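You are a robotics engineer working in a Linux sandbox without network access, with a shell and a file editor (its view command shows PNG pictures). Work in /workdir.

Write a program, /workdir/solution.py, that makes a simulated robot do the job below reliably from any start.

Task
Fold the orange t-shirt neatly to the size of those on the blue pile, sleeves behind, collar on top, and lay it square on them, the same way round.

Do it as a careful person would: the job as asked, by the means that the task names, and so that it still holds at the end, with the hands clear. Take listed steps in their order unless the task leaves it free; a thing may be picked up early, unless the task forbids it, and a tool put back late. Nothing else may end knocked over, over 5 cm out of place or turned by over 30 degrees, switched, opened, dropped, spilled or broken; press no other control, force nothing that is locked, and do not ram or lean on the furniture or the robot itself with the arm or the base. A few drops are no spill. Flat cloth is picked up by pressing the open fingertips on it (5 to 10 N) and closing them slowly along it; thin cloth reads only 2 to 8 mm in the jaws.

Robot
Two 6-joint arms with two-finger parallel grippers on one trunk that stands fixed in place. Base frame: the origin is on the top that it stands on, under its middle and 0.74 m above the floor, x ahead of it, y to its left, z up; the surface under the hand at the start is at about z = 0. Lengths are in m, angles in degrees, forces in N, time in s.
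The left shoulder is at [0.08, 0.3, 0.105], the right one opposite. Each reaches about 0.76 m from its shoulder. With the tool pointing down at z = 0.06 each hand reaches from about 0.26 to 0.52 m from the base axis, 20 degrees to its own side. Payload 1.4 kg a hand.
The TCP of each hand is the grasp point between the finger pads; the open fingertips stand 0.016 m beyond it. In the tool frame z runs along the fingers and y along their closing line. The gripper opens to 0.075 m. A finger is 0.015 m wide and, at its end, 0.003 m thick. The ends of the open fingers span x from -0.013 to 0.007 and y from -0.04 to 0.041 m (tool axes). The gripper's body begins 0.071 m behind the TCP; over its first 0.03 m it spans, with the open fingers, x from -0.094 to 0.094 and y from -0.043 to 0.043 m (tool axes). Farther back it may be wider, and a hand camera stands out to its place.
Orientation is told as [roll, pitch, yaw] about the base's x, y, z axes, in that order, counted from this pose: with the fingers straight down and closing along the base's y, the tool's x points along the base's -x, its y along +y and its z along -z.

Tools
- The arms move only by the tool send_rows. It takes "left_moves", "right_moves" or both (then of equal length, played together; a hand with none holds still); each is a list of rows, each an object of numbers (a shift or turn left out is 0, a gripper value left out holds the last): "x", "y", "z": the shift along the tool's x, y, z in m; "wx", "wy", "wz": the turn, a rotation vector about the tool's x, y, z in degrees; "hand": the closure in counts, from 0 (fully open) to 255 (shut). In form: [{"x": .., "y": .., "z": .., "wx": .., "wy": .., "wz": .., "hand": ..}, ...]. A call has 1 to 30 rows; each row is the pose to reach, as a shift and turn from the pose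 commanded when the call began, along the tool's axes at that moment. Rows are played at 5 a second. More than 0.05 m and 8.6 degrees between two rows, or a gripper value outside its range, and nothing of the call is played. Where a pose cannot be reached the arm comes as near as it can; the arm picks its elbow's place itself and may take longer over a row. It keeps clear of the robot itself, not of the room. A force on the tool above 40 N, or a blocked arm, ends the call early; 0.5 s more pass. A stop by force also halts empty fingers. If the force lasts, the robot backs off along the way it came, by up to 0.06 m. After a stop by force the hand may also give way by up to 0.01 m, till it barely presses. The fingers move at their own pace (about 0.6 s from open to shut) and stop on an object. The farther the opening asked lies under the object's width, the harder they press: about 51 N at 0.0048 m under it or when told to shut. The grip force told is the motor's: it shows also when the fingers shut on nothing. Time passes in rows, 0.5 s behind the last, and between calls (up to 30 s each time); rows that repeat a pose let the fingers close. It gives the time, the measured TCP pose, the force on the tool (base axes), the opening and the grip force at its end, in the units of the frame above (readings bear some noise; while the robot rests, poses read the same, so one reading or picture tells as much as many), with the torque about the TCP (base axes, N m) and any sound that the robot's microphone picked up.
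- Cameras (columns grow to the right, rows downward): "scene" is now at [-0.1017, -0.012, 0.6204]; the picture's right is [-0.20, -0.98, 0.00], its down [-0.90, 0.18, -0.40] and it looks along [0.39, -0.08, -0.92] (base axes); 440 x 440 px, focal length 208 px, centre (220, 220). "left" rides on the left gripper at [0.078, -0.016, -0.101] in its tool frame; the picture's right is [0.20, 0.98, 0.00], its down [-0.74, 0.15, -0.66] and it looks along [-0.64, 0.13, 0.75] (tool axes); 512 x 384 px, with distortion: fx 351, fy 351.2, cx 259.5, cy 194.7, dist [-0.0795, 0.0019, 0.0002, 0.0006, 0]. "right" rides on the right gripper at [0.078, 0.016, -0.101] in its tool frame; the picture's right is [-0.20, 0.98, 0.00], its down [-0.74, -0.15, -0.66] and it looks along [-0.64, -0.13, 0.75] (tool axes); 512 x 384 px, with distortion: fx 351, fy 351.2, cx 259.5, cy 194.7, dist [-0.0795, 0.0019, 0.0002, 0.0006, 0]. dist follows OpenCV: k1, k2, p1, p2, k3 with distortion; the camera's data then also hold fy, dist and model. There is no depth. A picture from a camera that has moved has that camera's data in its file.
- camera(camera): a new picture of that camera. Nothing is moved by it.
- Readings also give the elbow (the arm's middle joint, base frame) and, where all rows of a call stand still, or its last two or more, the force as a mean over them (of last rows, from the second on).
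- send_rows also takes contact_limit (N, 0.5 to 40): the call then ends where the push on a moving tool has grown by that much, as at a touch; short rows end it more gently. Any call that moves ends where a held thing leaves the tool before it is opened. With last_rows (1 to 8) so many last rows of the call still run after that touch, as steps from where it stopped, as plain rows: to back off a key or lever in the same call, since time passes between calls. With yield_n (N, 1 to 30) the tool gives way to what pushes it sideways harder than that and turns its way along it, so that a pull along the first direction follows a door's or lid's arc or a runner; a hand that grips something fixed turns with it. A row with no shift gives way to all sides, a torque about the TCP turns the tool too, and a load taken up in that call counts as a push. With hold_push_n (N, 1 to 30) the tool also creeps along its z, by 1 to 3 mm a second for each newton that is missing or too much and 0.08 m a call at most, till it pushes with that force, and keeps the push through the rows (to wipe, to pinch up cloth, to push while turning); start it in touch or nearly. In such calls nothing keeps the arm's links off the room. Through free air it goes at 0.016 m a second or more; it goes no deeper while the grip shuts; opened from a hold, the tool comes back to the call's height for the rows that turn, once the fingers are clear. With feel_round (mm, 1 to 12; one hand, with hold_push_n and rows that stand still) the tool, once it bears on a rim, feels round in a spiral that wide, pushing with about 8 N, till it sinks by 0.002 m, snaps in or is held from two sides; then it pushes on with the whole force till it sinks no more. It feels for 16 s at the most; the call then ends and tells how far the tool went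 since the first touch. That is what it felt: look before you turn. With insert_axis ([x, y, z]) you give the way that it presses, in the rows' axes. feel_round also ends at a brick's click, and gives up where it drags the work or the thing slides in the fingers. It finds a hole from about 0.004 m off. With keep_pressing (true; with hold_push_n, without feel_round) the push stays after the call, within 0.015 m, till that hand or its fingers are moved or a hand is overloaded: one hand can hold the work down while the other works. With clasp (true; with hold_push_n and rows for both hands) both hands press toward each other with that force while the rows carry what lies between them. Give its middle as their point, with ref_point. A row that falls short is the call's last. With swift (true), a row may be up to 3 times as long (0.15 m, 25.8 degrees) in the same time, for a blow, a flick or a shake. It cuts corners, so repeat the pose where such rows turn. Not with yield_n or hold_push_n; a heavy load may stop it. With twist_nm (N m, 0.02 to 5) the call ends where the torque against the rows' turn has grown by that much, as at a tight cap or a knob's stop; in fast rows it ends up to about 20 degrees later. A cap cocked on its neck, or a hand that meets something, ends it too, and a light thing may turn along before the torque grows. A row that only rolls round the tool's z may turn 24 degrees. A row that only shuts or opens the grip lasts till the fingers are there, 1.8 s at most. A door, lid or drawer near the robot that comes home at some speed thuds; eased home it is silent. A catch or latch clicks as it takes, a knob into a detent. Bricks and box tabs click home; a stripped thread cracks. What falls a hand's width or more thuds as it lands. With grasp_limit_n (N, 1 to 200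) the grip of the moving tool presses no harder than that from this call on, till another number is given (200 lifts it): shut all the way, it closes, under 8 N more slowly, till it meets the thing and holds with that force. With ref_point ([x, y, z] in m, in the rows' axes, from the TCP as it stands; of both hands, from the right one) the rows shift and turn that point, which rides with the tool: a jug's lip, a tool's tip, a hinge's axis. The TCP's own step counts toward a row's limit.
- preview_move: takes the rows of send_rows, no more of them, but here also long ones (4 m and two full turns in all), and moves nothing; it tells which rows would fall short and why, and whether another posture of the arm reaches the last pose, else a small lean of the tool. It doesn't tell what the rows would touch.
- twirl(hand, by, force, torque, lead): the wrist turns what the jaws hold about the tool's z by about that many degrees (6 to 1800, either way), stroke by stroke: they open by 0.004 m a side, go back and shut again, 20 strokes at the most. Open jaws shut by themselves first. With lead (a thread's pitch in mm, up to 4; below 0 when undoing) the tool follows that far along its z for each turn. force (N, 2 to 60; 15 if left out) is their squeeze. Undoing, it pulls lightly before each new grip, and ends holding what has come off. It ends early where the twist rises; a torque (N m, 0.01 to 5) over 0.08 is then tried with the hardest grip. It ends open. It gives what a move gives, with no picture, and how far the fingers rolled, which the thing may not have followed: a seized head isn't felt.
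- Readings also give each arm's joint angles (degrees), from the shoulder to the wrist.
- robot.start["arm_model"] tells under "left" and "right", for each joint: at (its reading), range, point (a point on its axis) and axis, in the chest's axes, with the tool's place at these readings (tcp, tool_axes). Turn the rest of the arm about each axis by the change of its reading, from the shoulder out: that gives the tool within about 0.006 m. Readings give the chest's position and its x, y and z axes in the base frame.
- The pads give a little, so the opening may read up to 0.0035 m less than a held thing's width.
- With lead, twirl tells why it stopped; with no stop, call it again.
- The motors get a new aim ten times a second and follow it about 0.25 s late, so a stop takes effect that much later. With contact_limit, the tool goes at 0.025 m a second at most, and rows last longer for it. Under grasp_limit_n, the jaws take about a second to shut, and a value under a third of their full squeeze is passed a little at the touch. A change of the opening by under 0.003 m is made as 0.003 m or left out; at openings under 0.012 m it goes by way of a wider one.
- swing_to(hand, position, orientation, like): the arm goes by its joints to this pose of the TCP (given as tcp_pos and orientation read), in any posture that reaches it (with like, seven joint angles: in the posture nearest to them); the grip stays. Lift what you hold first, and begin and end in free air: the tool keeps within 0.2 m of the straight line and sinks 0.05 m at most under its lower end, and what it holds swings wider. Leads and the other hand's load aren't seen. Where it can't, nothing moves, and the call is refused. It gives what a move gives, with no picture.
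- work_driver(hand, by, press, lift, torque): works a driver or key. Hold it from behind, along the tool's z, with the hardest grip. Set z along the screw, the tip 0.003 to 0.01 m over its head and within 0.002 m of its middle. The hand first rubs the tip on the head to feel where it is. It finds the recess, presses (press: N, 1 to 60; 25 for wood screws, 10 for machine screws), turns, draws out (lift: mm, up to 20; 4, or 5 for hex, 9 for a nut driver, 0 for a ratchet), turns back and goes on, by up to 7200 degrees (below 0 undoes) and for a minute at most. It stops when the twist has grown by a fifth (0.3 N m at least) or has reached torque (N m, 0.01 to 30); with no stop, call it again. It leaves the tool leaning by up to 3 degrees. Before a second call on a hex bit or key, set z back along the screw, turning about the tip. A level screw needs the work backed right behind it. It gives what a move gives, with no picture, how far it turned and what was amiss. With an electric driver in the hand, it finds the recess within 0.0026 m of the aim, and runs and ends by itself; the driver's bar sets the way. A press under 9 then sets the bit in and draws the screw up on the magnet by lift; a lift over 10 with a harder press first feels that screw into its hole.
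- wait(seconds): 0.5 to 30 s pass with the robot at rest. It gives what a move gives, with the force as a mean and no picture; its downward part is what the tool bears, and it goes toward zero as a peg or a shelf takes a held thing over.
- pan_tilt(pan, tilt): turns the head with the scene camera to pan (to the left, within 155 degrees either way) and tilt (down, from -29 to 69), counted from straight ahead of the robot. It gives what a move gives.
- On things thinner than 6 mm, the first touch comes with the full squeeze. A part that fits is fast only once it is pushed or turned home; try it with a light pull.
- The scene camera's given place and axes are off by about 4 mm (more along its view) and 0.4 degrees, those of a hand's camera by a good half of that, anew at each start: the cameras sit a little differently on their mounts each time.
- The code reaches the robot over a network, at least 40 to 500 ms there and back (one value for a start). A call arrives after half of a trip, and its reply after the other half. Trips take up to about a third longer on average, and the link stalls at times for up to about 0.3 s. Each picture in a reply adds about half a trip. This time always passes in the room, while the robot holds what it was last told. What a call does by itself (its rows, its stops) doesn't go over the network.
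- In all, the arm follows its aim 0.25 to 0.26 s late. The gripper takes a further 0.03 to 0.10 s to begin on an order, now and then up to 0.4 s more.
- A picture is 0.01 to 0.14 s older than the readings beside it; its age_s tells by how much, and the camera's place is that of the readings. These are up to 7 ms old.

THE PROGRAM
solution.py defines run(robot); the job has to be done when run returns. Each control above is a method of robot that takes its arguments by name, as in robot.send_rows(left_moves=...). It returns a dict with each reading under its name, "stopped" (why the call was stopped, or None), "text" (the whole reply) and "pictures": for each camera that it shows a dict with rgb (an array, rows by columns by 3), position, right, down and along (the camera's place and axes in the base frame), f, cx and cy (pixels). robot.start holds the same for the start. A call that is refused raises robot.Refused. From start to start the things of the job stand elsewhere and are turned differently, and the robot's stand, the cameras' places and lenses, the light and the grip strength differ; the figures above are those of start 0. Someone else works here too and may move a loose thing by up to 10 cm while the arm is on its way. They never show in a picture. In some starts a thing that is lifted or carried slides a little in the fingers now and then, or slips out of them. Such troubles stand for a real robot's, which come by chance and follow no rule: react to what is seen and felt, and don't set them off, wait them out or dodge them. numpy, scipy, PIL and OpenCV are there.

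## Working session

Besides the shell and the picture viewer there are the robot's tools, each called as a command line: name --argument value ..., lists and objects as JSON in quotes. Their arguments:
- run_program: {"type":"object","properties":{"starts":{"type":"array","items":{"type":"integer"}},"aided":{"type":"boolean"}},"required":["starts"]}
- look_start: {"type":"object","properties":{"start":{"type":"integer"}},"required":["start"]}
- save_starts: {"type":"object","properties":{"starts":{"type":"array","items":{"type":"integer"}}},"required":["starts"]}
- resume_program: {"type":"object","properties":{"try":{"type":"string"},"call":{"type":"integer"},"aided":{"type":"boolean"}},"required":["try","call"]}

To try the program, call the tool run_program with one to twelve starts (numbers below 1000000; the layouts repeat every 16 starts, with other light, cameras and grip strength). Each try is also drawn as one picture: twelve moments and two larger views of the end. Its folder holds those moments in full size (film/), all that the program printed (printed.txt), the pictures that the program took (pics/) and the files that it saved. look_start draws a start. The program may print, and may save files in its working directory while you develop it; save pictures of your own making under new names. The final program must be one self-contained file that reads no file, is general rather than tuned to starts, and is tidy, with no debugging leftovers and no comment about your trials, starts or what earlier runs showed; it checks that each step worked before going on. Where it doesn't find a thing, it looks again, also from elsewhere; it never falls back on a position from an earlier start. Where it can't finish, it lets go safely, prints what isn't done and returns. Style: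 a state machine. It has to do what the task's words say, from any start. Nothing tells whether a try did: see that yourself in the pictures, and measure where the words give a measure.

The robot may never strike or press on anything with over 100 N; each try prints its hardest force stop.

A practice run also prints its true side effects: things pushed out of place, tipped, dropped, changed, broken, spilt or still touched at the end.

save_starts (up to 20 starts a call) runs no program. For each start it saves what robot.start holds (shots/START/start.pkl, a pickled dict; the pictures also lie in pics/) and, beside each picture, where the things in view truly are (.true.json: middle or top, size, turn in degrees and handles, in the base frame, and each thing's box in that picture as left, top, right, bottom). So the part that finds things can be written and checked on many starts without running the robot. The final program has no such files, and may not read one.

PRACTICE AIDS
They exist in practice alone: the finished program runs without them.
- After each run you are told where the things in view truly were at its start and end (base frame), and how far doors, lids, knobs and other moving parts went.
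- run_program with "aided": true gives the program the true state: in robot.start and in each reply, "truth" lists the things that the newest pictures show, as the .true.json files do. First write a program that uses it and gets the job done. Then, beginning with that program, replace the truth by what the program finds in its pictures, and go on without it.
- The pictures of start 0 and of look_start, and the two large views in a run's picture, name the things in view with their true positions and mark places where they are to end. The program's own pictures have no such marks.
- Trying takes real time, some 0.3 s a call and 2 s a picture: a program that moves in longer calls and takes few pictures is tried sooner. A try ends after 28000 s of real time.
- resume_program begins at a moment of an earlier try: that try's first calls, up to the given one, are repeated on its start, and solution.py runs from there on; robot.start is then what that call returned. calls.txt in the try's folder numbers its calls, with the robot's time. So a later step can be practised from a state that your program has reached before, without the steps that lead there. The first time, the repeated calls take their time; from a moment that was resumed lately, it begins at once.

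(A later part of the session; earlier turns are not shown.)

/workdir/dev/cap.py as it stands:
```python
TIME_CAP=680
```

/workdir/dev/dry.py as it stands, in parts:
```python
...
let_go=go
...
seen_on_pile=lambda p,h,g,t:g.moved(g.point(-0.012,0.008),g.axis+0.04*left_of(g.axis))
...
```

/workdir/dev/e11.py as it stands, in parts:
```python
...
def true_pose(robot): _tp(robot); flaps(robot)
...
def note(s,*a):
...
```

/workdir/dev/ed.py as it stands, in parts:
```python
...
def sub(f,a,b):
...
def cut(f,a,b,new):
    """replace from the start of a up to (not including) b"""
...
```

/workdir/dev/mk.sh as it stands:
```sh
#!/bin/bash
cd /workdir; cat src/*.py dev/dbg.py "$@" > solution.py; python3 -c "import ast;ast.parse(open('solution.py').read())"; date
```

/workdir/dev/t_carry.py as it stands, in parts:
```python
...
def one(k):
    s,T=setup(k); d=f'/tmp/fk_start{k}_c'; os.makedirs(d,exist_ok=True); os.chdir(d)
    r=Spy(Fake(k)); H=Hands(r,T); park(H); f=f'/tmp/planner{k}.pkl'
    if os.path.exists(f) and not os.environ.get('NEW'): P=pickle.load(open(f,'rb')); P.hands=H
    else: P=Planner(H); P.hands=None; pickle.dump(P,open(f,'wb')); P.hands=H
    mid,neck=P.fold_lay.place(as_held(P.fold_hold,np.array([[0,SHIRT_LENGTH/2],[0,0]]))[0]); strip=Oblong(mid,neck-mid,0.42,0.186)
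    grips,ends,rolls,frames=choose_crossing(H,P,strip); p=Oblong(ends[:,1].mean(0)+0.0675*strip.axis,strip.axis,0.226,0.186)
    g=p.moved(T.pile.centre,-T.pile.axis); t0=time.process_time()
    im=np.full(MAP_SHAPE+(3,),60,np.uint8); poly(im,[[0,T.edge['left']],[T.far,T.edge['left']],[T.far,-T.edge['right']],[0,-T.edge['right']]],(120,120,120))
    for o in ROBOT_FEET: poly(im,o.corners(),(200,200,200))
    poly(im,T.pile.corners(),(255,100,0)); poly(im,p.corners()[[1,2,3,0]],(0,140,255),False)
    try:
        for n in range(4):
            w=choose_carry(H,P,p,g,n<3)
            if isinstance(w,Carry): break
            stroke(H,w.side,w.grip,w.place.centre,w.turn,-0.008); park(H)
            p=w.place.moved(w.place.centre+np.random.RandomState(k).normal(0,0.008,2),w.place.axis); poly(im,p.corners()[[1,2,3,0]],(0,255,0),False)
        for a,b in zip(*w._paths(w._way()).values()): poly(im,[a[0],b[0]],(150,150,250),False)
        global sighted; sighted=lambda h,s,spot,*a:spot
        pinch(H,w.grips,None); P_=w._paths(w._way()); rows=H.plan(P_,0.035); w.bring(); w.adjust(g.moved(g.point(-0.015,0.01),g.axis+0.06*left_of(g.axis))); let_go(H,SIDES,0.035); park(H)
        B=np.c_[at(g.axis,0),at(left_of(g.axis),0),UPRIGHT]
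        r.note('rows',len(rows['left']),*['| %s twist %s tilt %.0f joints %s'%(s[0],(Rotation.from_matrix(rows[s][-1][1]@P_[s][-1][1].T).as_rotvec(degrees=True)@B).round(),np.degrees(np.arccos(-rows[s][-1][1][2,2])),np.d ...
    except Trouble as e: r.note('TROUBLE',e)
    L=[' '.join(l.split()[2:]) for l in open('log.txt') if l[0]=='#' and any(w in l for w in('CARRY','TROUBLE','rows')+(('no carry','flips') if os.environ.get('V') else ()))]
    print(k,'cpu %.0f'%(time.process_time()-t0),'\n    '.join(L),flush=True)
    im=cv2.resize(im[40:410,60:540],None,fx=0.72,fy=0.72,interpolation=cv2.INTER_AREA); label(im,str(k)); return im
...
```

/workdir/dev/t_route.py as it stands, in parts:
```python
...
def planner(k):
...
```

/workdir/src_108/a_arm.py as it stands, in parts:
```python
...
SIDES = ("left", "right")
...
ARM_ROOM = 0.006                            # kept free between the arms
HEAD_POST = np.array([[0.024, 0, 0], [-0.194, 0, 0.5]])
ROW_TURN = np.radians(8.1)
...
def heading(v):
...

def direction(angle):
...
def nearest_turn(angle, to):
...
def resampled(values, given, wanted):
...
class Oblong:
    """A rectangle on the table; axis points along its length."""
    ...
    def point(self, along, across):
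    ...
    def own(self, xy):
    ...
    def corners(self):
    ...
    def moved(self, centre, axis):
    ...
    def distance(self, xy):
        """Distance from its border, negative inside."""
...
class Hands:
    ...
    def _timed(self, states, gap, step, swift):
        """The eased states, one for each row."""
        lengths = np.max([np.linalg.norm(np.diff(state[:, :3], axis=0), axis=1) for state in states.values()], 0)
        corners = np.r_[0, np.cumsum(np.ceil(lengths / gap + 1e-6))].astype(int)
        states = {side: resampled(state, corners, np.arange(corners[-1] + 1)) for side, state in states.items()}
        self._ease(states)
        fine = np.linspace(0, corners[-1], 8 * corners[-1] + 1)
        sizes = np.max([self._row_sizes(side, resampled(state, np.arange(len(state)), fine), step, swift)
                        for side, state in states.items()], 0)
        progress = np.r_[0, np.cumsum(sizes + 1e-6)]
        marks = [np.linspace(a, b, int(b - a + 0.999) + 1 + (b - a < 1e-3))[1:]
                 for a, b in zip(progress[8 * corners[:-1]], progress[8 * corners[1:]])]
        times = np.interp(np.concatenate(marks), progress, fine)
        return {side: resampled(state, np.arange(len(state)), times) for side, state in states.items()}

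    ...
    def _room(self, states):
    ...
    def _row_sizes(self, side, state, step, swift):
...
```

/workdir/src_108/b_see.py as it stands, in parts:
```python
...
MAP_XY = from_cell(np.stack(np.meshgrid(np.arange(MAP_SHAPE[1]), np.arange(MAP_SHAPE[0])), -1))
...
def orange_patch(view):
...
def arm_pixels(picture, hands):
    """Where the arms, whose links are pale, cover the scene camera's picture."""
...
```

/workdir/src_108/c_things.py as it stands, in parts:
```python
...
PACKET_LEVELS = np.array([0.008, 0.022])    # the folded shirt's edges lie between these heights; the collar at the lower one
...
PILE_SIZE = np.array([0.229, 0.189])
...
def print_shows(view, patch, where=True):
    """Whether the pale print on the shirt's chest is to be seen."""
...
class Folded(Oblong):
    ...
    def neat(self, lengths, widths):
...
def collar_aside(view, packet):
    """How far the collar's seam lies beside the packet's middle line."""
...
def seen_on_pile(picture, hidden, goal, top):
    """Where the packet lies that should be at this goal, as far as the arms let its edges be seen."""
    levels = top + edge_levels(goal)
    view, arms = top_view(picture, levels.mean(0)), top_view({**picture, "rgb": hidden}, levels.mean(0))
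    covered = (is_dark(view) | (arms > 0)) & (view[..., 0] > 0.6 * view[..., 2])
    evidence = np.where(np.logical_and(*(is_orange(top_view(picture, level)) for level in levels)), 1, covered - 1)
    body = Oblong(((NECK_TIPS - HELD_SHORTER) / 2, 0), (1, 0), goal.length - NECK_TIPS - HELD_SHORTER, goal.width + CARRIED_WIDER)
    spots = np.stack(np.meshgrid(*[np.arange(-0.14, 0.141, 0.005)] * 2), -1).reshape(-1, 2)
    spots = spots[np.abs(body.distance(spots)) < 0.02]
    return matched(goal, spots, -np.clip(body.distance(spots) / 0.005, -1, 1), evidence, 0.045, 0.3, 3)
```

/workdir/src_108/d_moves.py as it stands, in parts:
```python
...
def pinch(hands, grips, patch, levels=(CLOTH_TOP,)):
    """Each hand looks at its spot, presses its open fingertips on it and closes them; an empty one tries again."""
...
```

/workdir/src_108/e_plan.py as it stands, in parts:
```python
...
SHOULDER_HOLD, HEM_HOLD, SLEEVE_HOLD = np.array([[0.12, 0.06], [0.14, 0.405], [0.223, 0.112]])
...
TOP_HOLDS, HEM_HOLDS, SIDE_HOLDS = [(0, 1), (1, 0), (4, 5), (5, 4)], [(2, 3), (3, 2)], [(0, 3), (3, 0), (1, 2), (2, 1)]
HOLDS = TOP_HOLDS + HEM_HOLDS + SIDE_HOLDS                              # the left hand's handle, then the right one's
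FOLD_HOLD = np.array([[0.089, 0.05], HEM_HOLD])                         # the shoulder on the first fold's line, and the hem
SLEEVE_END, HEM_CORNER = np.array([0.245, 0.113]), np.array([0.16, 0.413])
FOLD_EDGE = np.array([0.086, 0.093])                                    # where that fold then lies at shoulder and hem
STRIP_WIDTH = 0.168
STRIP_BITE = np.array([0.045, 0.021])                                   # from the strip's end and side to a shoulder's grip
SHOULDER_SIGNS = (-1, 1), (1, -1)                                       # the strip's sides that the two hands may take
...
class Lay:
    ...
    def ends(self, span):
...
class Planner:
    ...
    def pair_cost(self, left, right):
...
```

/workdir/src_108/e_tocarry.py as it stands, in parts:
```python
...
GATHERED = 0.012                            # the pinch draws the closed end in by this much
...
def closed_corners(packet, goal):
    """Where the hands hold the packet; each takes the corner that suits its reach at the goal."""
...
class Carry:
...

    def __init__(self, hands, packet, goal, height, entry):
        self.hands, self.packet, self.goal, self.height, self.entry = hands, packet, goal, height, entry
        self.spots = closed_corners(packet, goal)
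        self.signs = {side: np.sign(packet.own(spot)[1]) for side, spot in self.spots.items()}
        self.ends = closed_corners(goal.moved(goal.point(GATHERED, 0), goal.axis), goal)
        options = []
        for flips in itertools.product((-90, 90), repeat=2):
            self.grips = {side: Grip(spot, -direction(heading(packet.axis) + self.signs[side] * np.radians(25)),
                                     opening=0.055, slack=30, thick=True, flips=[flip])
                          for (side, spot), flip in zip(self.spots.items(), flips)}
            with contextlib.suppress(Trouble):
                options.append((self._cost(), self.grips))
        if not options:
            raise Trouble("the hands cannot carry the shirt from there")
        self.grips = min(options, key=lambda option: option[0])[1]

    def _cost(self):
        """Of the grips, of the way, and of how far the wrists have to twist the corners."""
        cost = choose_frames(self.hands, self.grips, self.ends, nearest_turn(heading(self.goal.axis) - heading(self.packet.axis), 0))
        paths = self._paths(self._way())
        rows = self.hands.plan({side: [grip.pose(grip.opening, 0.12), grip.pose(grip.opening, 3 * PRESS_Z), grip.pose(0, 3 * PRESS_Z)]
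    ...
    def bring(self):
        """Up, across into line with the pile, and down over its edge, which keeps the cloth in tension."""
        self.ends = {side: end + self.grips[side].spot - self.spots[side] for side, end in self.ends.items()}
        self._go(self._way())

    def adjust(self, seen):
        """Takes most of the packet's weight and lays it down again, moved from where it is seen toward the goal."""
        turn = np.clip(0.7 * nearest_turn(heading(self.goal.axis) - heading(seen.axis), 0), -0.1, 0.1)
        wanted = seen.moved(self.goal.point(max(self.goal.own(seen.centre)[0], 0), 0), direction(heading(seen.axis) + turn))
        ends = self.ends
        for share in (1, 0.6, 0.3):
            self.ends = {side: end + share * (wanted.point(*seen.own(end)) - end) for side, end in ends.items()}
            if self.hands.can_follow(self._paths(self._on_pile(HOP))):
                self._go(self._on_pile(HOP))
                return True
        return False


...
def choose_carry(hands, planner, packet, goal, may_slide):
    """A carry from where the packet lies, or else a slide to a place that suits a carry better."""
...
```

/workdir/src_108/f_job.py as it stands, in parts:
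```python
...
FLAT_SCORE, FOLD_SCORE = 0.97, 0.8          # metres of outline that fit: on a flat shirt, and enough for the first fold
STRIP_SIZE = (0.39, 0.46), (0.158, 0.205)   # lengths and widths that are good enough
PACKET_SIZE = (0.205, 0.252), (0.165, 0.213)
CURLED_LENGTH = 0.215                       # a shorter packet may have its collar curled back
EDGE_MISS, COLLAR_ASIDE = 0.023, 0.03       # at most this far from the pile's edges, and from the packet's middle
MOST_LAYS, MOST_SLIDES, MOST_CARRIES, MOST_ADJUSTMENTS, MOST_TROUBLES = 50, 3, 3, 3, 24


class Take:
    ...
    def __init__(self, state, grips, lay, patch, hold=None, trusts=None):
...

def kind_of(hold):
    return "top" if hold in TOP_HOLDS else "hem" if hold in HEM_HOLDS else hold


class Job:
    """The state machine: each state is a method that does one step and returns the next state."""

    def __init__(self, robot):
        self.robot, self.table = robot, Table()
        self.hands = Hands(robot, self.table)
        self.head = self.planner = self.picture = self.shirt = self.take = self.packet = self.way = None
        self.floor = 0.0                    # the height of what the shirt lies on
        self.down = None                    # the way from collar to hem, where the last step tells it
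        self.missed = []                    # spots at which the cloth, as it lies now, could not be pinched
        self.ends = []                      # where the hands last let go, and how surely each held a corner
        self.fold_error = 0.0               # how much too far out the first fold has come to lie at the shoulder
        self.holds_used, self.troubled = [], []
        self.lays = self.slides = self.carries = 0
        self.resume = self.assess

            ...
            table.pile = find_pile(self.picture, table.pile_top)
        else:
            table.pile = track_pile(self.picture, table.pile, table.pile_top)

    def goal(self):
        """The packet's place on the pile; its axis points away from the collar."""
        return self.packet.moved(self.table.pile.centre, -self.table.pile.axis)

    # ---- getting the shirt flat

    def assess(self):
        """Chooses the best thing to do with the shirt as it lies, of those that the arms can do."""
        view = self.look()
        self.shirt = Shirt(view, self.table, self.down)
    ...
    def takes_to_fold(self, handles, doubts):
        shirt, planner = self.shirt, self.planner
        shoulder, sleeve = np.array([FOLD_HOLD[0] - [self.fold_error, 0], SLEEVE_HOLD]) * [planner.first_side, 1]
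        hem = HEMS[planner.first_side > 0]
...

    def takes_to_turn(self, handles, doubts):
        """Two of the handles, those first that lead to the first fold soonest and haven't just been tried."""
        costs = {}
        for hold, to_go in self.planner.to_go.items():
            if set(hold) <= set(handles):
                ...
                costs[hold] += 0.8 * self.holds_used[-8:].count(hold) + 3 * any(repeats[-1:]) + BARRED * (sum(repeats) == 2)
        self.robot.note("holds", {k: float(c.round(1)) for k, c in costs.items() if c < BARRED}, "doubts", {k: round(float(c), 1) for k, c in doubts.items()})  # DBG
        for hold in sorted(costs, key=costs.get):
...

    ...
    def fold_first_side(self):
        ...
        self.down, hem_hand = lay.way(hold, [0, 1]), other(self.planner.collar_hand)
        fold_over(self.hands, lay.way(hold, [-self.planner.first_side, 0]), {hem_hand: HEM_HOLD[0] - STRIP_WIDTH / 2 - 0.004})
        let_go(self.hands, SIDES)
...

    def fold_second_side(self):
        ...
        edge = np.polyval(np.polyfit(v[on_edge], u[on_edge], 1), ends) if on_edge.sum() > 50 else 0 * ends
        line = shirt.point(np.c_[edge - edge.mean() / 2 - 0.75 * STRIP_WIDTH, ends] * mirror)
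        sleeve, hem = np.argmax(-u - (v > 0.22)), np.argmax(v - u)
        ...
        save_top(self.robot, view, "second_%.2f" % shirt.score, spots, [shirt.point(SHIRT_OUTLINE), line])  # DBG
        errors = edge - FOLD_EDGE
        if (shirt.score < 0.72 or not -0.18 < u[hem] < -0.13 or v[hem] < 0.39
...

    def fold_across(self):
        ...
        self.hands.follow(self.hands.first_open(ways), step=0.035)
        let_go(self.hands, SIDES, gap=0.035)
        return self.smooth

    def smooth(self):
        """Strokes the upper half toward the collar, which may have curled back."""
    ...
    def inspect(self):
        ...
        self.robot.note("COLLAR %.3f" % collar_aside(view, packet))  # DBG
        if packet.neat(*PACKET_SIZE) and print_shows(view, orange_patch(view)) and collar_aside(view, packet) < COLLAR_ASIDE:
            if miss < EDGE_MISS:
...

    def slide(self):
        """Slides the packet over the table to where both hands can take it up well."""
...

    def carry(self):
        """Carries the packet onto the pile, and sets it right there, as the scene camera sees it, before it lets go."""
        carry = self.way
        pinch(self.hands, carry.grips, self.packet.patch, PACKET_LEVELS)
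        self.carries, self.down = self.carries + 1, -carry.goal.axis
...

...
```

View /tmp/a.png

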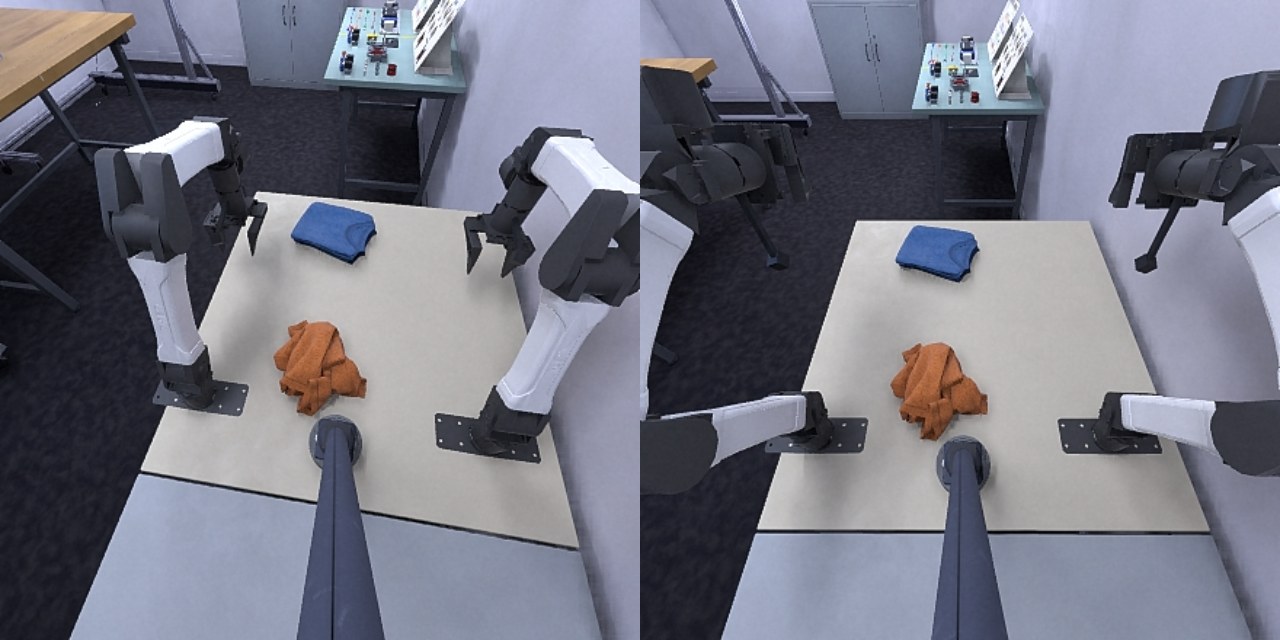

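```bash
cd /workdir; python3 - <<'E'
exec(open('dev/ed.py').read())
# slow down swift closings
sub('a_arm','''        sizes = np.max([self._row_sizes(side, resampled(state, np.arange(len(state)), fine), step, swift)
                        for side, state in states.items()], 0)
''','''        steps = {side: resampled(state, np.arange(len(state)), fine) for side, state in states.items()}
        sizes = np.max([self._row_sizes(side, state, step, swift) for side, state in steps.items()], 0)
        if swift:
            sizes = np.maximum(sizes, np.diff(np.log(self._room(steps).clip(0) + 0.02)) / np.log(SWIFT_CLOSING))
''')
sub('a_arm','''HEAD_POST =''','''SWIFT_CLOSING = 0.65                        # a swift row leaves at least this share of the gap between them
HEAD_POST =''')
# carry: ends from the planned grips, with the learned error
sub('e_tocarry','''    def __init__(self, hands, packet, goal, height, entry):
        self.hands, self.packet, self.goal, self.height, self.entry = hands, packet, goal, height, entry
        self.spots = closed_corners(packet, goal)
        self.signs = {side: np.sign(packet.own(spot)[1]) for side, spot in self.spots.items()}
        self.ends = closed_corners(goal.moved(goal.point(GATHERED, 0), goal.axis), goal)
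        options = []
''','''    def __init__(self, hands, packet, goal, height, entry):
        self.hands, self.packet, self.goal, self.height, self.entry = hands, packet, goal, height, entry
        spots = closed_corners(packet, goal)
        self.signs = {side: np.sign(packet.own(spot)[1]) for side, spot in spots.items()}
        self.ends = self._ends(spots)
        options = []
''')
sub('e_tocarry','for (side, spot), flip in zip(self.spots.items(), flips)}','for (side, spot), flip in zip(spots.items(), flips)}')
sub('e_tocarry','''        self.grips = min(options, key=lambda option: option[0])[1]
''','''        self.grips = min(options, key=lambda option: option[0])[1]
        self.ends = self._ends({side: grip.spot for side, grip in self.grips.items()})

    def _ends(self, spots):
        return {side: self.goal.point(*self.packet.own(spot) + [GATHERED, 0]) for side, spot in spots.items()}
''')
sub('e_tocarry','''        self.ends = {side: end + self.grips[side].spot - self.spots[side] for side, end in self.ends.items()}
''','')
sub('e_tocarry','''    def adjust(self, seen):
        """Takes most of the packet's weight and lays it down again, moved from where it is seen toward the goal."""
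        turn = np.clip(0.7 * nearest_turn(heading(self.goal.axis) - heading(seen.axis), 0), -0.1, 0.1)
        wanted = seen.moved(self.goal.point(max(self.goal.own(seen.centre)[0], 0), 0), direction(heading(seen.axis) + turn))
''','''    def adjust(self, seen, goal):
        """Takes most of the packet's weight and lays it down again, moved from where it is seen toward the goal."""
        turn = np.clip(0.7 * nearest_turn(heading(goal.axis) - heading(seen.axis), 0), -0.1, 0.1)
        wanted = seen.moved(goal.point(max(goal.own(seen.centre)[0], 0), 0), direction(heading(seen.axis) + turn))
''')
# seen: None where too little shows
sub('c_things','''    """Where the packet lies that should be at this goal, as far as the arms let its edges be seen."""''','''    """Where the packet lies that should be at this goal; None where the arms hide too much of it."""''')
sub('c_things','''    body = Oblong(((NECK''','''    if (evidence[goal.distance(MAP_XY) < 0] > 0).mean() < 0.25:
        return None
    body = Oblong(((NECK''')
# strip width
sub('e_plan','''FOLD_HOLD = np.array([[0.089, 0.05], HEM_HOLD])                         # the shoulder on the first fold's line, and the hem
''','''STRIP_WIDTH, LEAST_STRIP_WIDTH = 0.163, 0.155                           # between the two long folds
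FOLD_HOLD = np.array([[STRIP_WIDTH / 2 + 0.005, 0.05], HEM_HOLD])       # the shoulder on the first fold's line, and the hem
''')
sub('e_plan','''FOLD_EDGE = np.array([0.086, 0.093])                                    # where that fold then lies at shoulder and hem
STRIP_WIDTH = 0.168
''','''FOLD_BULGE = np.array([0.002, 0.009])                                   # that fold's edge beyond its line at shoulder and hem
''')
sub('f_job','''np.array([FOLD_HOLD[0] - [self.fold_error, 0], SLEEVE_HOLD]) * [planner.first_side, 1]''','''np.array([FOLD_HOLD[0] - [nearer, 0], SLEEVE_HOLD]) * [planner.first_side, 1]''')
sub('f_job','''        shirt, planner = self.shirt, self.planner
        shoulder, sleeve''','''        shirt, planner, nearer = self.shirt, self.planner, self.fold_error + (STRIP_WIDTH - self.strip_width) / 2
        shoulder, sleeve''')
sub('f_job','HEM_HOLD[0] - STRIP_WIDTH / 2 - 0.004','HEM_HOLD[0] - self.strip_width / 2 - 0.004')
sub('f_job','0.75 * STRIP_WIDTH','0.75 * self.strip_width')
sub('f_job','errors = edge - FOLD_EDGE','errors = edge - self.strip_width / 2 - FOLD_BULGE')
sub('f_job','STRIP_SIZE = (0.39, 0.46), (0.158, 0.205) ','STRIP_SIZE = (0.39, 0.46), (0.152, 0.2)   ')
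sub('f_job','''PACKET_SIZE = (0.205, 0.252), (0.165, 0.213)
''','''LOOSE_SIZE = (0.205, 0.256), (0.154, 0.205)  # of the packet on the table; carrying it makes it a little wider
PACKET_SIZE = (0.205, 0.252), (0.165, 0.213)
''')
sub('f_job','''        self.holds_used, self.troubled = [], []
''','''        self.strip_width = STRIP_WIDTH
        self.landing_error = np.zeros(3)    # how far along, aside and round from its aim the packet has come to lie
        self.holds_used, self.troubled = [], []
''')
cut('f_job','''    def goal(self):''','''    # ---- getting the shirt flat''','''    def goal(self, error=(0, 0, 0)):
        """The packet's place on the pile, less this error; its axis points away from the collar."""
        goal = self.packet.moved(self.table.pile.centre, -self.table.pile.axis)
        return goal.moved(goal.point(-error[0], -error[1]), direction(heading(goal.axis) - error[2]))

''')
cut('f_job','''        if packet.neat(*PACKET_SIZE) and print_shows''','''    def slide(self):''','''        neat = (packet.neat(*(PACKET_SIZE if self.floor else LOOSE_SIZE)) and print_shows(view, orange_patch(view))
                and collar_aside(view, packet) < COLLAR_ASIDE)
        if self.floor:
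            return self.finish if neat and miss < EDGE_MISS else self.learn
        if neat and self.carries < MOST_CARRIES:
            self.way = choose_carry(self.hands, self.planner, packet, self.goal(self.landing_error), self.slides < MOST_SLIDES)
            return self.carry if isinstance(self.way, Carry) else self.slide
        self.down = None
        return self.assess

    def learn(self):
        """The packet has not come to lie well enough on the pile: the next one is folded and aimed to make up for it."""
        packet, goal = self.packet, self.goal()
        if packet.fill > 0.88:
            error = np.r_[goal.own(packet.centre), nearest_turn(heading(packet.axis) - heading(goal.axis), 0)]
            self.landing_error = np.clip(self.landing_error + 0.6 * error, -MOST_LANDING_ERROR, MOST_LANDING_ERROR)
            self.strip_width = np.clip(self.strip_width - 0.4 * (packet.width - PILE_SIZE[1]), LEAST_STRIP_WIDTH, STRIP_WIDTH + 0.008)
        self.robot.note("LEARN", self.landing_error.round(3), self.strip_width)  # DBG
        self.down = None
        return self.assess if self.lays < MOST_LAYS - LAYS_PER_ROUND else self.give_up

''')
sub('f_job','''MOST_LAYS, MOST_SLIDES, MOST_CARRIES, MOST_ADJUSTMENTS, MOST_TROUBLES = 50, 3, 3, 3, 24
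''','''MOST_LANDING_ERROR = np.array([0.02, 0.02, 0.08])
MOST_LAYS, MOST_SLIDES, MOST_CARRIES, MOST_ADJUSTMENTS, MOST_TROUBLES = 60, 3, 3, 3, 24
LAYS_PER_ROUND = 8                          # a new start from the heap takes about this many
''')
cut('f_job','''        carry = self.way
''','''        let_go(self.hands, SIDES, gap=0.035)
        return self.inspect

    # ---- endings''','''        carry, goal = self.way, self.goal()
        pinch(self.hands, carry.grips, self.packet.patch, PACKET_LEVELS)
        self.carries, self.down = self.carries + 1, -goal.axis
        carry.bring()
        for _ in range(MOST_ADJUSTMENTS):
            picture = self.hands.picture("scene")
            seen = seen_on_pile(picture, arm_pixels(picture, self.hands), goal, self.table.pile_top)
            self.robot.note("SEEN", seen and (goal.own(seen.centre).round(3), "%.0f" % np.degrees(nearest_turn(heading(seen.axis) - heading(goal.axis), 0)))); true_pose(self.robot)  # DBG
            if seen is None or np.abs(seen.corners() - goal.corners()).max() < 0.012 or not carry.adjust(seen, goal):
                break
''')
# hold rules
cut('f_job','def kind_of(hold):','class Job:','''def kind_of(hold):
    return next((kind for kind in (TOP_HOLDS, HEM_HOLDS, SIDE_HOLDS) if hold in kind), None)


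''')
cut('f_job','''        costs = {}
        for hold, to_go''','''        self.robot.note("holds"''','''        costs, score, used = {}, self.shirt.score, self.holds_used
        for hold, to_go in self.planner.to_go.items():
            in_a_row = len(list(itertools.takewhile(lambda old: kind_of(old) == kind_of(hold), used[::-1])))
            too_rumpled = hold in SIDE_HOLDS and score < SIDE_HOLD_SCORE and used
            if set(hold) <= set(handles) and in_a_row < (2 if score > AGAIN_SCORE else 1) and not too_rumpled:
                costs[hold] = to_go + self.planner.pair_cost(*(handles[k].spot for k in hold)) + sum(doubts[k] for k in hold)
                costs[hold] += 14 * max(0, FLAT_SCORE - score) * (hold in SIDE_HOLDS) + 0.8 * used[-8:].count(hold)
                costs[hold] += 3 * bool(in_a_row and (hold not in SIDE_HOLDS or hold == used[-1]))
''')
sub('f_job','''STRIP_SIZE =''','''SIDE_HOLD_SCORE, AGAIN_SCORE = 0.76, 0.85   # enough for a hold by one side, and for the same kind of hold once more
STRIP_SIZE =''')
E
sed -i 's/w.adjust(g.moved(g.point(-0.015,0.01),g.axis+0.06\*left_of(g.axis)))/w.adjust(g.moved(g.point(-0.015,0.01),g.axis+0.06*left_of(g.axis)),g)/' dev/t_carry.py
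grep -n "FOLD_EDGE\|STRIP_WIDTH" src/*.py | cut -c1-170; sed -n 1,20p src/f_job.py; (time python3 dev/dry.py 11:4 13:5 8:6 0:2) 2>&1 | cut -c1-400
```

```text
src/e_plan.py:11:STRIP_WIDTH, LEAST_STRIP_WIDTH = 0.163, 0.155                           # between the two long folds
src/e_plan.py:12:FOLD_HOLD = np.array([[STRIP_WIDTH / 2 + 0.005, 0.05], HEM_HOLD])       # the shoulder on the first fold's line, and the hem
src/e_plan.py:159:        strips = Oblong(middle, neck - middle, SHIRT_LENGTH, STRIP_WIDTH + 0.008)
src/f_job.py:56:        self.strip_width = STRIP_WIDTH
src/f_job.py:137:        shirt, planner, nearer = self.shirt, self.planner, self.fold_error + (STRIP_WIDTH - self.strip_width) / 2
src/f_job.py:252:        choose_frames(self.hands, grips, {side: grip.spot + STRIP_WIDTH * inward for side, grip in grips.items()})
src/f_job.py:321:            self.strip_width = np.clip(self.strip_width - 0.4 * (packet.width - PILE_SIZE[1]), LEAST_STRIP_WIDTH, STRIP_WIDTH + 0.008)


# ---------------------------------------------------------------- the job

HEAD_POSES = ((0, 55), (30, 55), (-30, 55), (0, 38))
CORNER_BITE = 0.028
HEAP_AREA = 0.042
FLAT_SCORE, FOLD_SCORE = 0.97, 0.8          # metres of outline that fit: on a flat shirt, and enough for the first fold
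SIDE_HOLD_SCORE, AGAIN_SCORE = 0.76, 0.85   # enough for a hold by one side, and for the same kind of hold once more
STRIP_SIZE = (0.39, 0.46), (0.152, 0.2)     # lengths and widths that are good enough
LOOSE_SIZE = (0.205, 0.256), (0.154, 0.205)  # of the packet on the table; carrying it makes it a little wider
PACKET_SIZE = (0.205, 0.252), (0.165, 0.213)
CURLED_LENGTH = 0.215                       # a shorter packet may have its collar curled back
EDGE_MISS, COLLAR_ASIDE = 0.023, 0.03       # at most this far from the pile's edges, and from the packet's middle
MOST_LANDING_ERROR = np.array([0.02, 0.02, 0.08])
MOST_LAYS, MOST_SLIDES, MOST_CARRIES, MOST_ADJUSTMENTS, MOST_TROUBLES = 60, 3, 3, 3, 24
LAYS_PER_ROUND = 8                          # a new start from the heap takes about this many


class Take:
13:5 clock 154 cpu 37 spre turn21 turn30 fold second strip crossed packet packet packet | finish | crossing cost 0.6 advance 0.13 room 0.021 (-1, 1) tilts [5, 3, 5, 3] rolls [75, -75] q6 [113, 25, 61, 113] CARRY left [0.24 0.04] -22.0 z [0.245 0.22 0.005 0.02 ] cost 6.2 (carry 4.5, as is 26.9) tilts [35, 7] tries 0 CARRY 0 [0.236 0.042] -22.0 z [0.245 0.19 0.005 0.02 ] cost 4.8 (carry 4.8, as is 4
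11:4 clock 171 cpu 38 spre turn54 turn23 turn12 fold second strip crossed packet packet packet | finish | crossing cost 0.7 advance 0.13 room 0.025 (-1, 1) tilts [26, 3, 24, 3] rolls [52, -74] q6 [-45, 55, -113, 91] CARRY right [ 0.34 -0.14] 104.0 z [0.1 0.22 0.005 0.15 ] cost 2.0 (carry 0.7, as is 2.6) tilts [8, 31] tries 0 CARRY 0 [ 0.341 -0.144] 105.0 z [0.1 0.22 0.005 0.15 ] cost 0.7 (carry 0.
8:6 clock 157 cpu 32 spre turn23 turn30 fold second strip crossed packet packet packet | finish | crossing cost 2.4 advance 0.22 room 0.034 (-1, 1) tilts [26, 11, 26, 21] rolls [71, -76] q6 [113, 31, 63, 110] CARRY left [0.28 0.2 ] -32.0 z [0.245 0.19 0.005 0.02 ] cost 6.4 (carry 4.9, as is 6.5) tilts [35, 7] tries 2 CARRY 0 [0.277 0.202] -32.0 z [0.245 0.19 0.005 0.02 ] cost 4.9 (carry 4.9, as is
0:2 clock 167 cpu 46 spre turn32 turn03 turn12 fold second strip crossed packet packet packet | finish | crossing cost 0.7 advance 0.19 room 0.032 (-1, 1) tilts [25, 10, 36, 10] rolls [63, -74] q6 [-35, 26, -113, 53] CARRY left [0.52 0.06] 170.0 z [0.1 0.22 0.005 0.15 ] cost 2.8 (carry 0.9, as is 5.5) tilts [17, 13] tries 0 CARRY 0 [0.524 0.059] 170.0 z [0.1 0.22 0.005 0.15 ] cost 0.9 (carry 0.9, 

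real	1m25.112s
user	2m25.739s
sys	0m7.943s
```

```bash
cd /workdir; echo "TIME_CAP=780" > dev/cap.py; dev/mk.sh dev/cap.py; cp -r src src_109
```

```text
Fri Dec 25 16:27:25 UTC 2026
```

run_program --starts '[240,242,243,245,248,249,251,253,255,264,267,269]' --aided true

```text
start 240: the program ran to its end; ended at 801 s after 387 calls; force stops 0; side effects: none; picture: runs/109_start240/film.png
truly, at the start (base frame, m): orange t-shirt middle [0.203, -0.054, 0.028], its own corners (two of the hem, then the upper outer ends) [[0.143, -0.027, 0.002], [0.159, -0.118, 0.002], [0.186, -0.149, 0.001], [0.17, 0.034, 0.001]], the middle of its top edge [0.299, -0.088, 0.002], 20% lying open; folded blue t-shirt middle [0.266, 0.238, 0.031], turned -60.0 degrees; folded blue t-shirt middle [0.272, 0.243, 0.01], turned -62.0 degrees
truly, at the end (base frame, m): orange t-shirt middle [0.128, -0.031, 0.019], its own corners (two of the hem, then the upper outer ends) [[0.245, 0.068, 0.01], [0.203, -0.035, 0.01], [0.199, -0.05, 0.022], [0.129, 0.047, 0.012]], the middle of its top edge [0.155, -0.028, 0.03], 24% lying open; folded blue t-shirt middle [0.266, 0.238, 0.031], turned -60.0 degrees; folded blue t-shirt middle [0.272, 0.243, 0.01], turned -62.0 degrees
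CAP

start 242: the program ran to its end; ended at 797 s after 428 calls; force stops 3, the hardest at 40 N; side effects: none; picture: runs/109_start242/film.png
truly, at the start (base frame, m): orange t-shirt middle [0.31, 0.121, 0.028], its own corners (two of the hem, then the upper outer ends) [[0.375, 0.123, 0.002], [0.321, 0.198, 0.002], [0.284, 0.214, 0.001], [0.377, 0.056, 0.001]], the middle of its top edge [0.208, 0.11, 0.002], 20% lying open; folded blue t-shirt middle [0.365, -0.209, 0.031], turned 78.0 degrees; folded blue t-shirt middle [0.356, -0.207, 0.01], turned 75.0 degrees
truly, at the end (base frame, m): orange t-shirt middle [0.336, 0.157, 0.005], its own corners (two of the hem, then the upper outer ends) [[0.226, 0.33, 0.006], [0.141, 0.051, 0.013], [0.385, -0.089, 0.003], [0.51, 0.31, 0.007]], the middle of its top edge [0.52, 0.119, 0.002], 84% lying open; folded blue t-shirt middle [0.365, -0.209, 0.031], turned 78.0 degrees; folded blue t-shirt middle [0.356, -0.207, 0.01], turned 75.0 degrees
spread: a move ended early: stopped in row 8 (left hand): the force on the tool passed its limit at 40 N (the readings are from after the stop); the commanded pose is now the measured one
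fold_second_side: the fingers keep closing on nothing
carry: the fingers keep closing on nothing
CAP

start 243: the program ran to its end; ended at 256 s after 111 calls; force stops 1, the hardest at 40 N; side effects: none; picture: runs/109_start243/film.png
truly, at the start (base frame, m): orange t-shirt middle [0.297, 0.196, 0.028], its own corners (two of the hem, then the upper outer ends) [[0.361, 0.206, 0.002], [0.299, 0.274, 0.002], [0.26, 0.286, 0.001], [0.371, 0.14, 0.001]], the middle of its top edge [0.197, 0.173, 0.002], 20% lying open; folded blue t-shirt middle [0.352, -0.151, 0.031], turned 81.0 degrees; folded blue t-shirt middle [0.342, -0.148, 0.01], turned 78.0 degrees
truly, at the end (base frame, m): orange t-shirt middle [0.364, -0.156, 0.054], its own corners (two of the hem, then the upper outer ends) [[0.268, -0.171, 0.048], [0.281, -0.112, 0.052], [0.321, -0.14, 0.047], [0.368, -0.127, 0.058]], the middle of its top edge [0.25, -0.15, 0.044], 28% lying open; folded blue t-shirt middle [0.352, -0.151, 0.031], turned 81.0 degrees; folded blue t-shirt middle [0.342, -0.148, 0.01], turned 78.0 degrees
The shirt is folded and lies square on the pile.

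start 245: the program ran to its end; ended at 790 s after 428 calls; force stops 0; side effects: none; picture: runs/109_start245/film.png
truly, at the start (base frame, m): orange t-shirt middle [0.285, 0.068, 0.028], its own corners (two of the hem, then the upper outer ends) [[0.35, 0.059, 0.002], [0.31, 0.142, 0.002], [0.276, 0.164, 0.001], [0.34, -0.007, 0.001]], the middle of its top edge [0.184, 0.075, 0.002], 20% lying open; folded blue t-shirt middle [0.315, -0.233, 0.031], turned 67.0 degrees; folded blue t-shirt middle [0.306, -0.238, 0.01], turned 64.0 degrees
truly, at the end (base frame, m): orange t-shirt middle [0.272, 0.131, 0.008], its own corners (two of the hem, then the upper outer ends) [[0.178, 0.348, 0.016], [0.348, 0.176, 0.005], [0.134, -0.088, 0.01], [0.476, 0.227, 0.01]], the middle of its top edge [0.36, -0.005, 0.002], 62% lying open; folded blue t-shirt middle [0.315, -0.233, 0.031], turned 67.0 degrees; folded blue t-shirt middle [0.306, -0.238, 0.01], turned 64.0 degrees
turn_over: a move ended early: it fell short
CAP

start 248: the program ran to its end; ended at 804 s after 376 calls; force stops 0; side effects: none; picture: runs/109_start248/film.png
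truly, at the start (base frame, m): orange t-shirt middle [0.347, 0.228, 0.028], its own corners (two of the hem, then the upper outer ends) [[0.41, 0.211, 0.002], [0.381, 0.298, 0.002], [0.35, 0.325, 0.001], [0.392, 0.146, 0.001]], the middle of its top edge [0.247, 0.248, 0.002], 21% lying open; folded blue t-shirt middle [0.226, -0.108, 0.031], turned 109.0 degrees; folded blue t-shirt middle [0.218, -0.118, 0.01], turned 106.0 degrees
truly, at the end (base frame, m): orange t-shirt middle [0.341, 0.179, 0.011], its own corners (two of the hem, then the upper outer ends) [[0.184, 0.067, 0.013], [0.255, 0.204, 0.012], [0.415, 0.223, 0.013], [0.458, 0.016, 0.005]], the middle of its top edge [0.468, 0.259, 0.002], 56% lying open; folded blue t-shirt middle [0.217, -0.119, 0.01], turned 106.0 degrees; folded blue t-shirt middle [0.223, -0.129, 0.031], turned 105.0 degrees
spread: a move ended early: stopped in row 18 (right hand): the held thing left the tool; the commanded pose is now the measured one
inspect: the hands cannot carry the shirt to the pile
inspect: the hands cannot carry the shirt to the pile
inspect: the hands cannot carry the shirt to the pile
inspect: the hands cannot carry the shirt to the pile
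inspect: the hands cannot carry the shirt to the pile
inspect: the hands cannot carry the shirt to the pile
CAP

start 249: the program ran to its end; ended at 615 s after 340 calls; force stops 0; side effects: none; picture: runs/109_start249/film.png
truly, at the start (base frame, m): orange t-shirt middle [0.259, 0.08, 0.028], its own corners (two of the hem, then the upper outer ends) [[0.324, 0.072, 0.002], [0.282, 0.153, 0.002], [0.248, 0.175, 0.001], [0.316, 0.005, 0.001]], the middle of its top edge [0.157, 0.084, 0.002], 21% lying open; folded blue t-shirt middle [0.326, -0.16, 0.031], turned 81.0 degrees; folded blue t-shirt middle [0.317, -0.157, 0.01], turned 79.0 degrees
truly, at the end (base frame, m): orange t-shirt middle [0.342, -0.161, 0.053], its own corners (two of the hem, then the upper outer ends) [[0.252, -0.159, 0.053], [0.258, -0.115, 0.053], [0.288, -0.122, 0.051], [0.34, -0.135, 0.062]], the middle of its top edge [0.236, -0.13, 0.043], 28% lying open; folded blue t-shirt middle [0.33, -0.161, 0.031], turned 80.0 degrees; folded blue t-shirt middle [0.32, -0.159, 0.01], turned 78.0 degrees
spread: a move ended early: stopped in row 10 (right hand): the held thing left the tool; the commanded pose is now the measured one
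fold_across: a move ended early: stopped in row 10 (left hand): the held thing left the tool; the commanded pose is now the measured one
fold_across: the hands cannot fold the strip where it lies
fold_across: the hands cannot fold the strip where it lies
turn_over: a move ended early: stopped in row 19 (left hand): the held thing left the tool; the commanded pose is now the measured one
The shirt is folded and lies square on the pile.

start 251: the program ran to its end; ended at 850 s after 481 calls; force stops 1, the hardest at 40 N; side effects: none; picture: runs/109_start251/film.png
truly, at the start (base frame, m): orange t-shirt middle [0.16, 0.06, 0.028], its own corners (two of the hem, then the upper outer ends) [[0.184, 0.121, 0.002], [0.094, 0.101, 0.002], [0.064, 0.074, 0.001], [0.246, 0.096, 0.001]], the middle of its top edge [0.13, -0.037, 0.002], 21% lying open; folded blue t-shirt middle [0.587, 0.073, 0.031], turned 165.0 degrees; folded blue t-shirt middle [0.587, 0.064, 0.01], turned 162.0 degrees
truly, at the end (base frame, m): orange t-shirt middle [0.586, 0.07, 0.054], its own corners (two of the hem, then the upper outer ends) [[0.641, 0.002, 0.051], [0.569, 0.021, 0.052], [0.591, -0.003, 0.045], [0.662, 0.026, 0.053]], the middle of its top edge [0.575, -0.048, 0.029], 32% lying open
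turn_over: a move ended early: stopped in row 6 (right hand): the held thing left the tool; the commanded pose is now the measured one
fold_first_side: a move ended early: stopped in row 15 (right hand): the held thing left the tool; the commanded pose is now the measured one
CAP

start 253: the program ran to its end; ended at 734 s after 412 calls; force stops 0; side effects: none; picture: runs/109_start253/film.png
truly, at the start (base frame, m): orange t-shirt middle [0.205, 0.106, 0.028], its own corners (two of the hem, then the upper outer ends) [[0.27, 0.109, 0.002], [0.215, 0.183, 0.002], [0.178, 0.199, 0.001], [0.273, 0.042, 0.001]], the middle of its top edge [0.103, 0.094, 0.002], 20% lying open; folded blue t-shirt middle [0.277, -0.289, 0.031], turned 109.0 degrees; folded blue t-shirt middle [0.268, -0.299, 0.01], turned 106.0 degrees
truly, at the end (base frame, m): orange t-shirt middle [0.29, -0.291, 0.054], its own corners (two of the hem, then the upper outer ends) [[0.242, -0.361, 0.047], [0.203, -0.269, 0.048], [0.211, -0.283, 0.05], [0.235, -0.383, 0.046]], the middle of its top edge [0.179, -0.333, 0.043], 31% lying open; folded blue t-shirt middle [0.278, -0.29, 0.031], turned 110.0 degrees; folded blue t-shirt middle [0.269, -0.299, 0.01], turned 107.0 degrees
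The shirt is folded and lies square on the pile.

start 255: the program ran to its end; ended at 278 s after 146 calls; force stops 0; side effects: none; picture: runs/109_start255/film.png
truly, at the start (base frame, m): orange t-shirt middle [0.281, 0.118, 0.028], its own corners (two of the hem, then the upper outer ends) [[0.341, 0.092, 0.002], [0.326, 0.182, 0.002], [0.299, 0.213, 0.001], [0.313, 0.031, 0.001]], the middle of its top edge [0.185, 0.153, 0.002], 21% lying open; folded blue t-shirt middle [0.286, -0.184, 0.031], turned 89.0 degrees; folded blue t-shirt middle [0.276, -0.186, 0.01], turned 87.0 degrees
truly, at the end (base frame, m): orange t-shirt middle [0.283, -0.186, 0.053], its own corners (two of the hem, then the upper outer ends) [[0.188, -0.233, 0.046], [0.195, -0.119, 0.051], [0.21, -0.148, 0.057], [0.215, -0.194, 0.048]], the middle of its top edge [0.173, -0.192, 0.047], 31% lying open; folded blue t-shirt middle [0.286, -0.184, 0.031], turned 89.0 degrees; folded blue t-shirt middle [0.276, -0.186, 0.01], turned 87.0 degrees
turn_over: a move ended early: it fell short
The shirt is folded and lies square on the pile.

start 264: the program ran to its end; ended at 792 s after 441 calls; force stops 2, the hardest at 40 N; side effects: none; picture: runs/109_start264/film.png
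truly, at the start (base frame, m): orange t-shirt middle [0.347, 0.228, 0.028], its own corners (two of the hem, then the upper outer ends) [[0.41, 0.211, 0.002], [0.381, 0.298, 0.002], [0.35, 0.325, 0.001], [0.392, 0.146, 0.001]], the middle of its top edge [0.247, 0.248, 0.002], 21% lying open; folded blue t-shirt middle [0.226, -0.108, 0.031], turned 109.0 degrees; folded blue t-shirt middle [0.218, -0.118, 0.01], turned 106.0 degrees
truly, at the end (base frame, m): orange t-shirt middle [0.343, 0.18, 0.005], its own corners (two of the hem, then the upper outer ends) [[0.144, 0.057, 0.01], [0.225, 0.335, 0.014], [0.448, 0.391, 0.001], [0.416, -0.073, 0.004]], the middle of its top edge [0.54, 0.158, 0.002], 86% lying open; folded blue t-shirt middle [0.221, -0.109, 0.031], turned 116.0 degrees; folded blue t-shirt middle [0.216, -0.117, 0.01], turned 108.0 degrees
CAP

start 267: the program ran to its end; ended at 803 s after 454 calls; force stops 1, the hardest at 40 N; side effects: none; picture: runs/109_start267/film.png
truly, at the start (base frame, m): orange t-shirt middle [0.16, 0.06, 0.028], its own corners (two of the hem, then the upper outer ends) [[0.184, 0.121, 0.002], [0.094, 0.101, 0.002], [0.064, 0.074, 0.001], [0.246, 0.096, 0.001]], the middle of its top edge [0.13, -0.037, 0.002], 21% lying open; folded blue t-shirt middle [0.587, 0.073, 0.031], turned 165.0 degrees; folded blue t-shirt middle [0.587, 0.064, 0.01], turned 162.0 degrees
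truly, at the end (base frame, m): orange t-shirt middle [0.334, -0.12, 0.009], its own corners (two of the hem, then the upper outer ends) [[0.154, -0.109, 0.006], [0.224, -0.302, 0.012], [0.479, -0.137, 0.001], [0.407, 0.034, 0.032]], the middle of its top edge [0.473, -0.051, 0.004], 68% lying open
spread: a move ended early: stopped in row 12 (right hand): the held thing left the tool; the commanded pose is now the measured one
carry: a move ended early: stopped in row 2 (right hand): the force on the tool passed its limit at 40 N (the readings are from after the stop); the commanded pose is now the measured one
spread: a move ended early: it fell short
CAP

start 269: the program ran to its end; ended at 796 s after 388 calls; force stops 0; side effects: none; picture: runs/109_start269/film.png
truly, at the start (base frame, m): orange t-shirt middle [0.205, 0.106, 0.028], its own corners (two of the hem, then the upper outer ends) [[0.27, 0.109, 0.002], [0.215, 0.183, 0.002], [0.178, 0.199, 0.001], [0.273, 0.042, 0.001]], the middle of its top edge [0.103, 0.094, 0.002], 20% lying open; folded blue t-shirt middle [0.277, -0.289, 0.031], turned 109.0 degrees; folded blue t-shirt middle [0.268, -0.299, 0.01], turned 106.0 degrees
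truly, at the end (base frame, m): orange t-shirt middle [0.34, 0.15, -0.002], its own corners (two of the hem, then the upper outer ends) [[0.093, 0.077, 0.022], [0.27, 0.314, 0.006], [0.487, 0.325, -0.055], [0.363, -0.111, 0.01]], the middle of its top edge [0.489, 0.084, -0.053], 80% lying open; folded blue t-shirt middle [0.277, -0.289, 0.031], turned 109.0 degrees; folded blue t-shirt middle [0.268, -0.299, 0.01], turned 106.0 degrees
CAP
```

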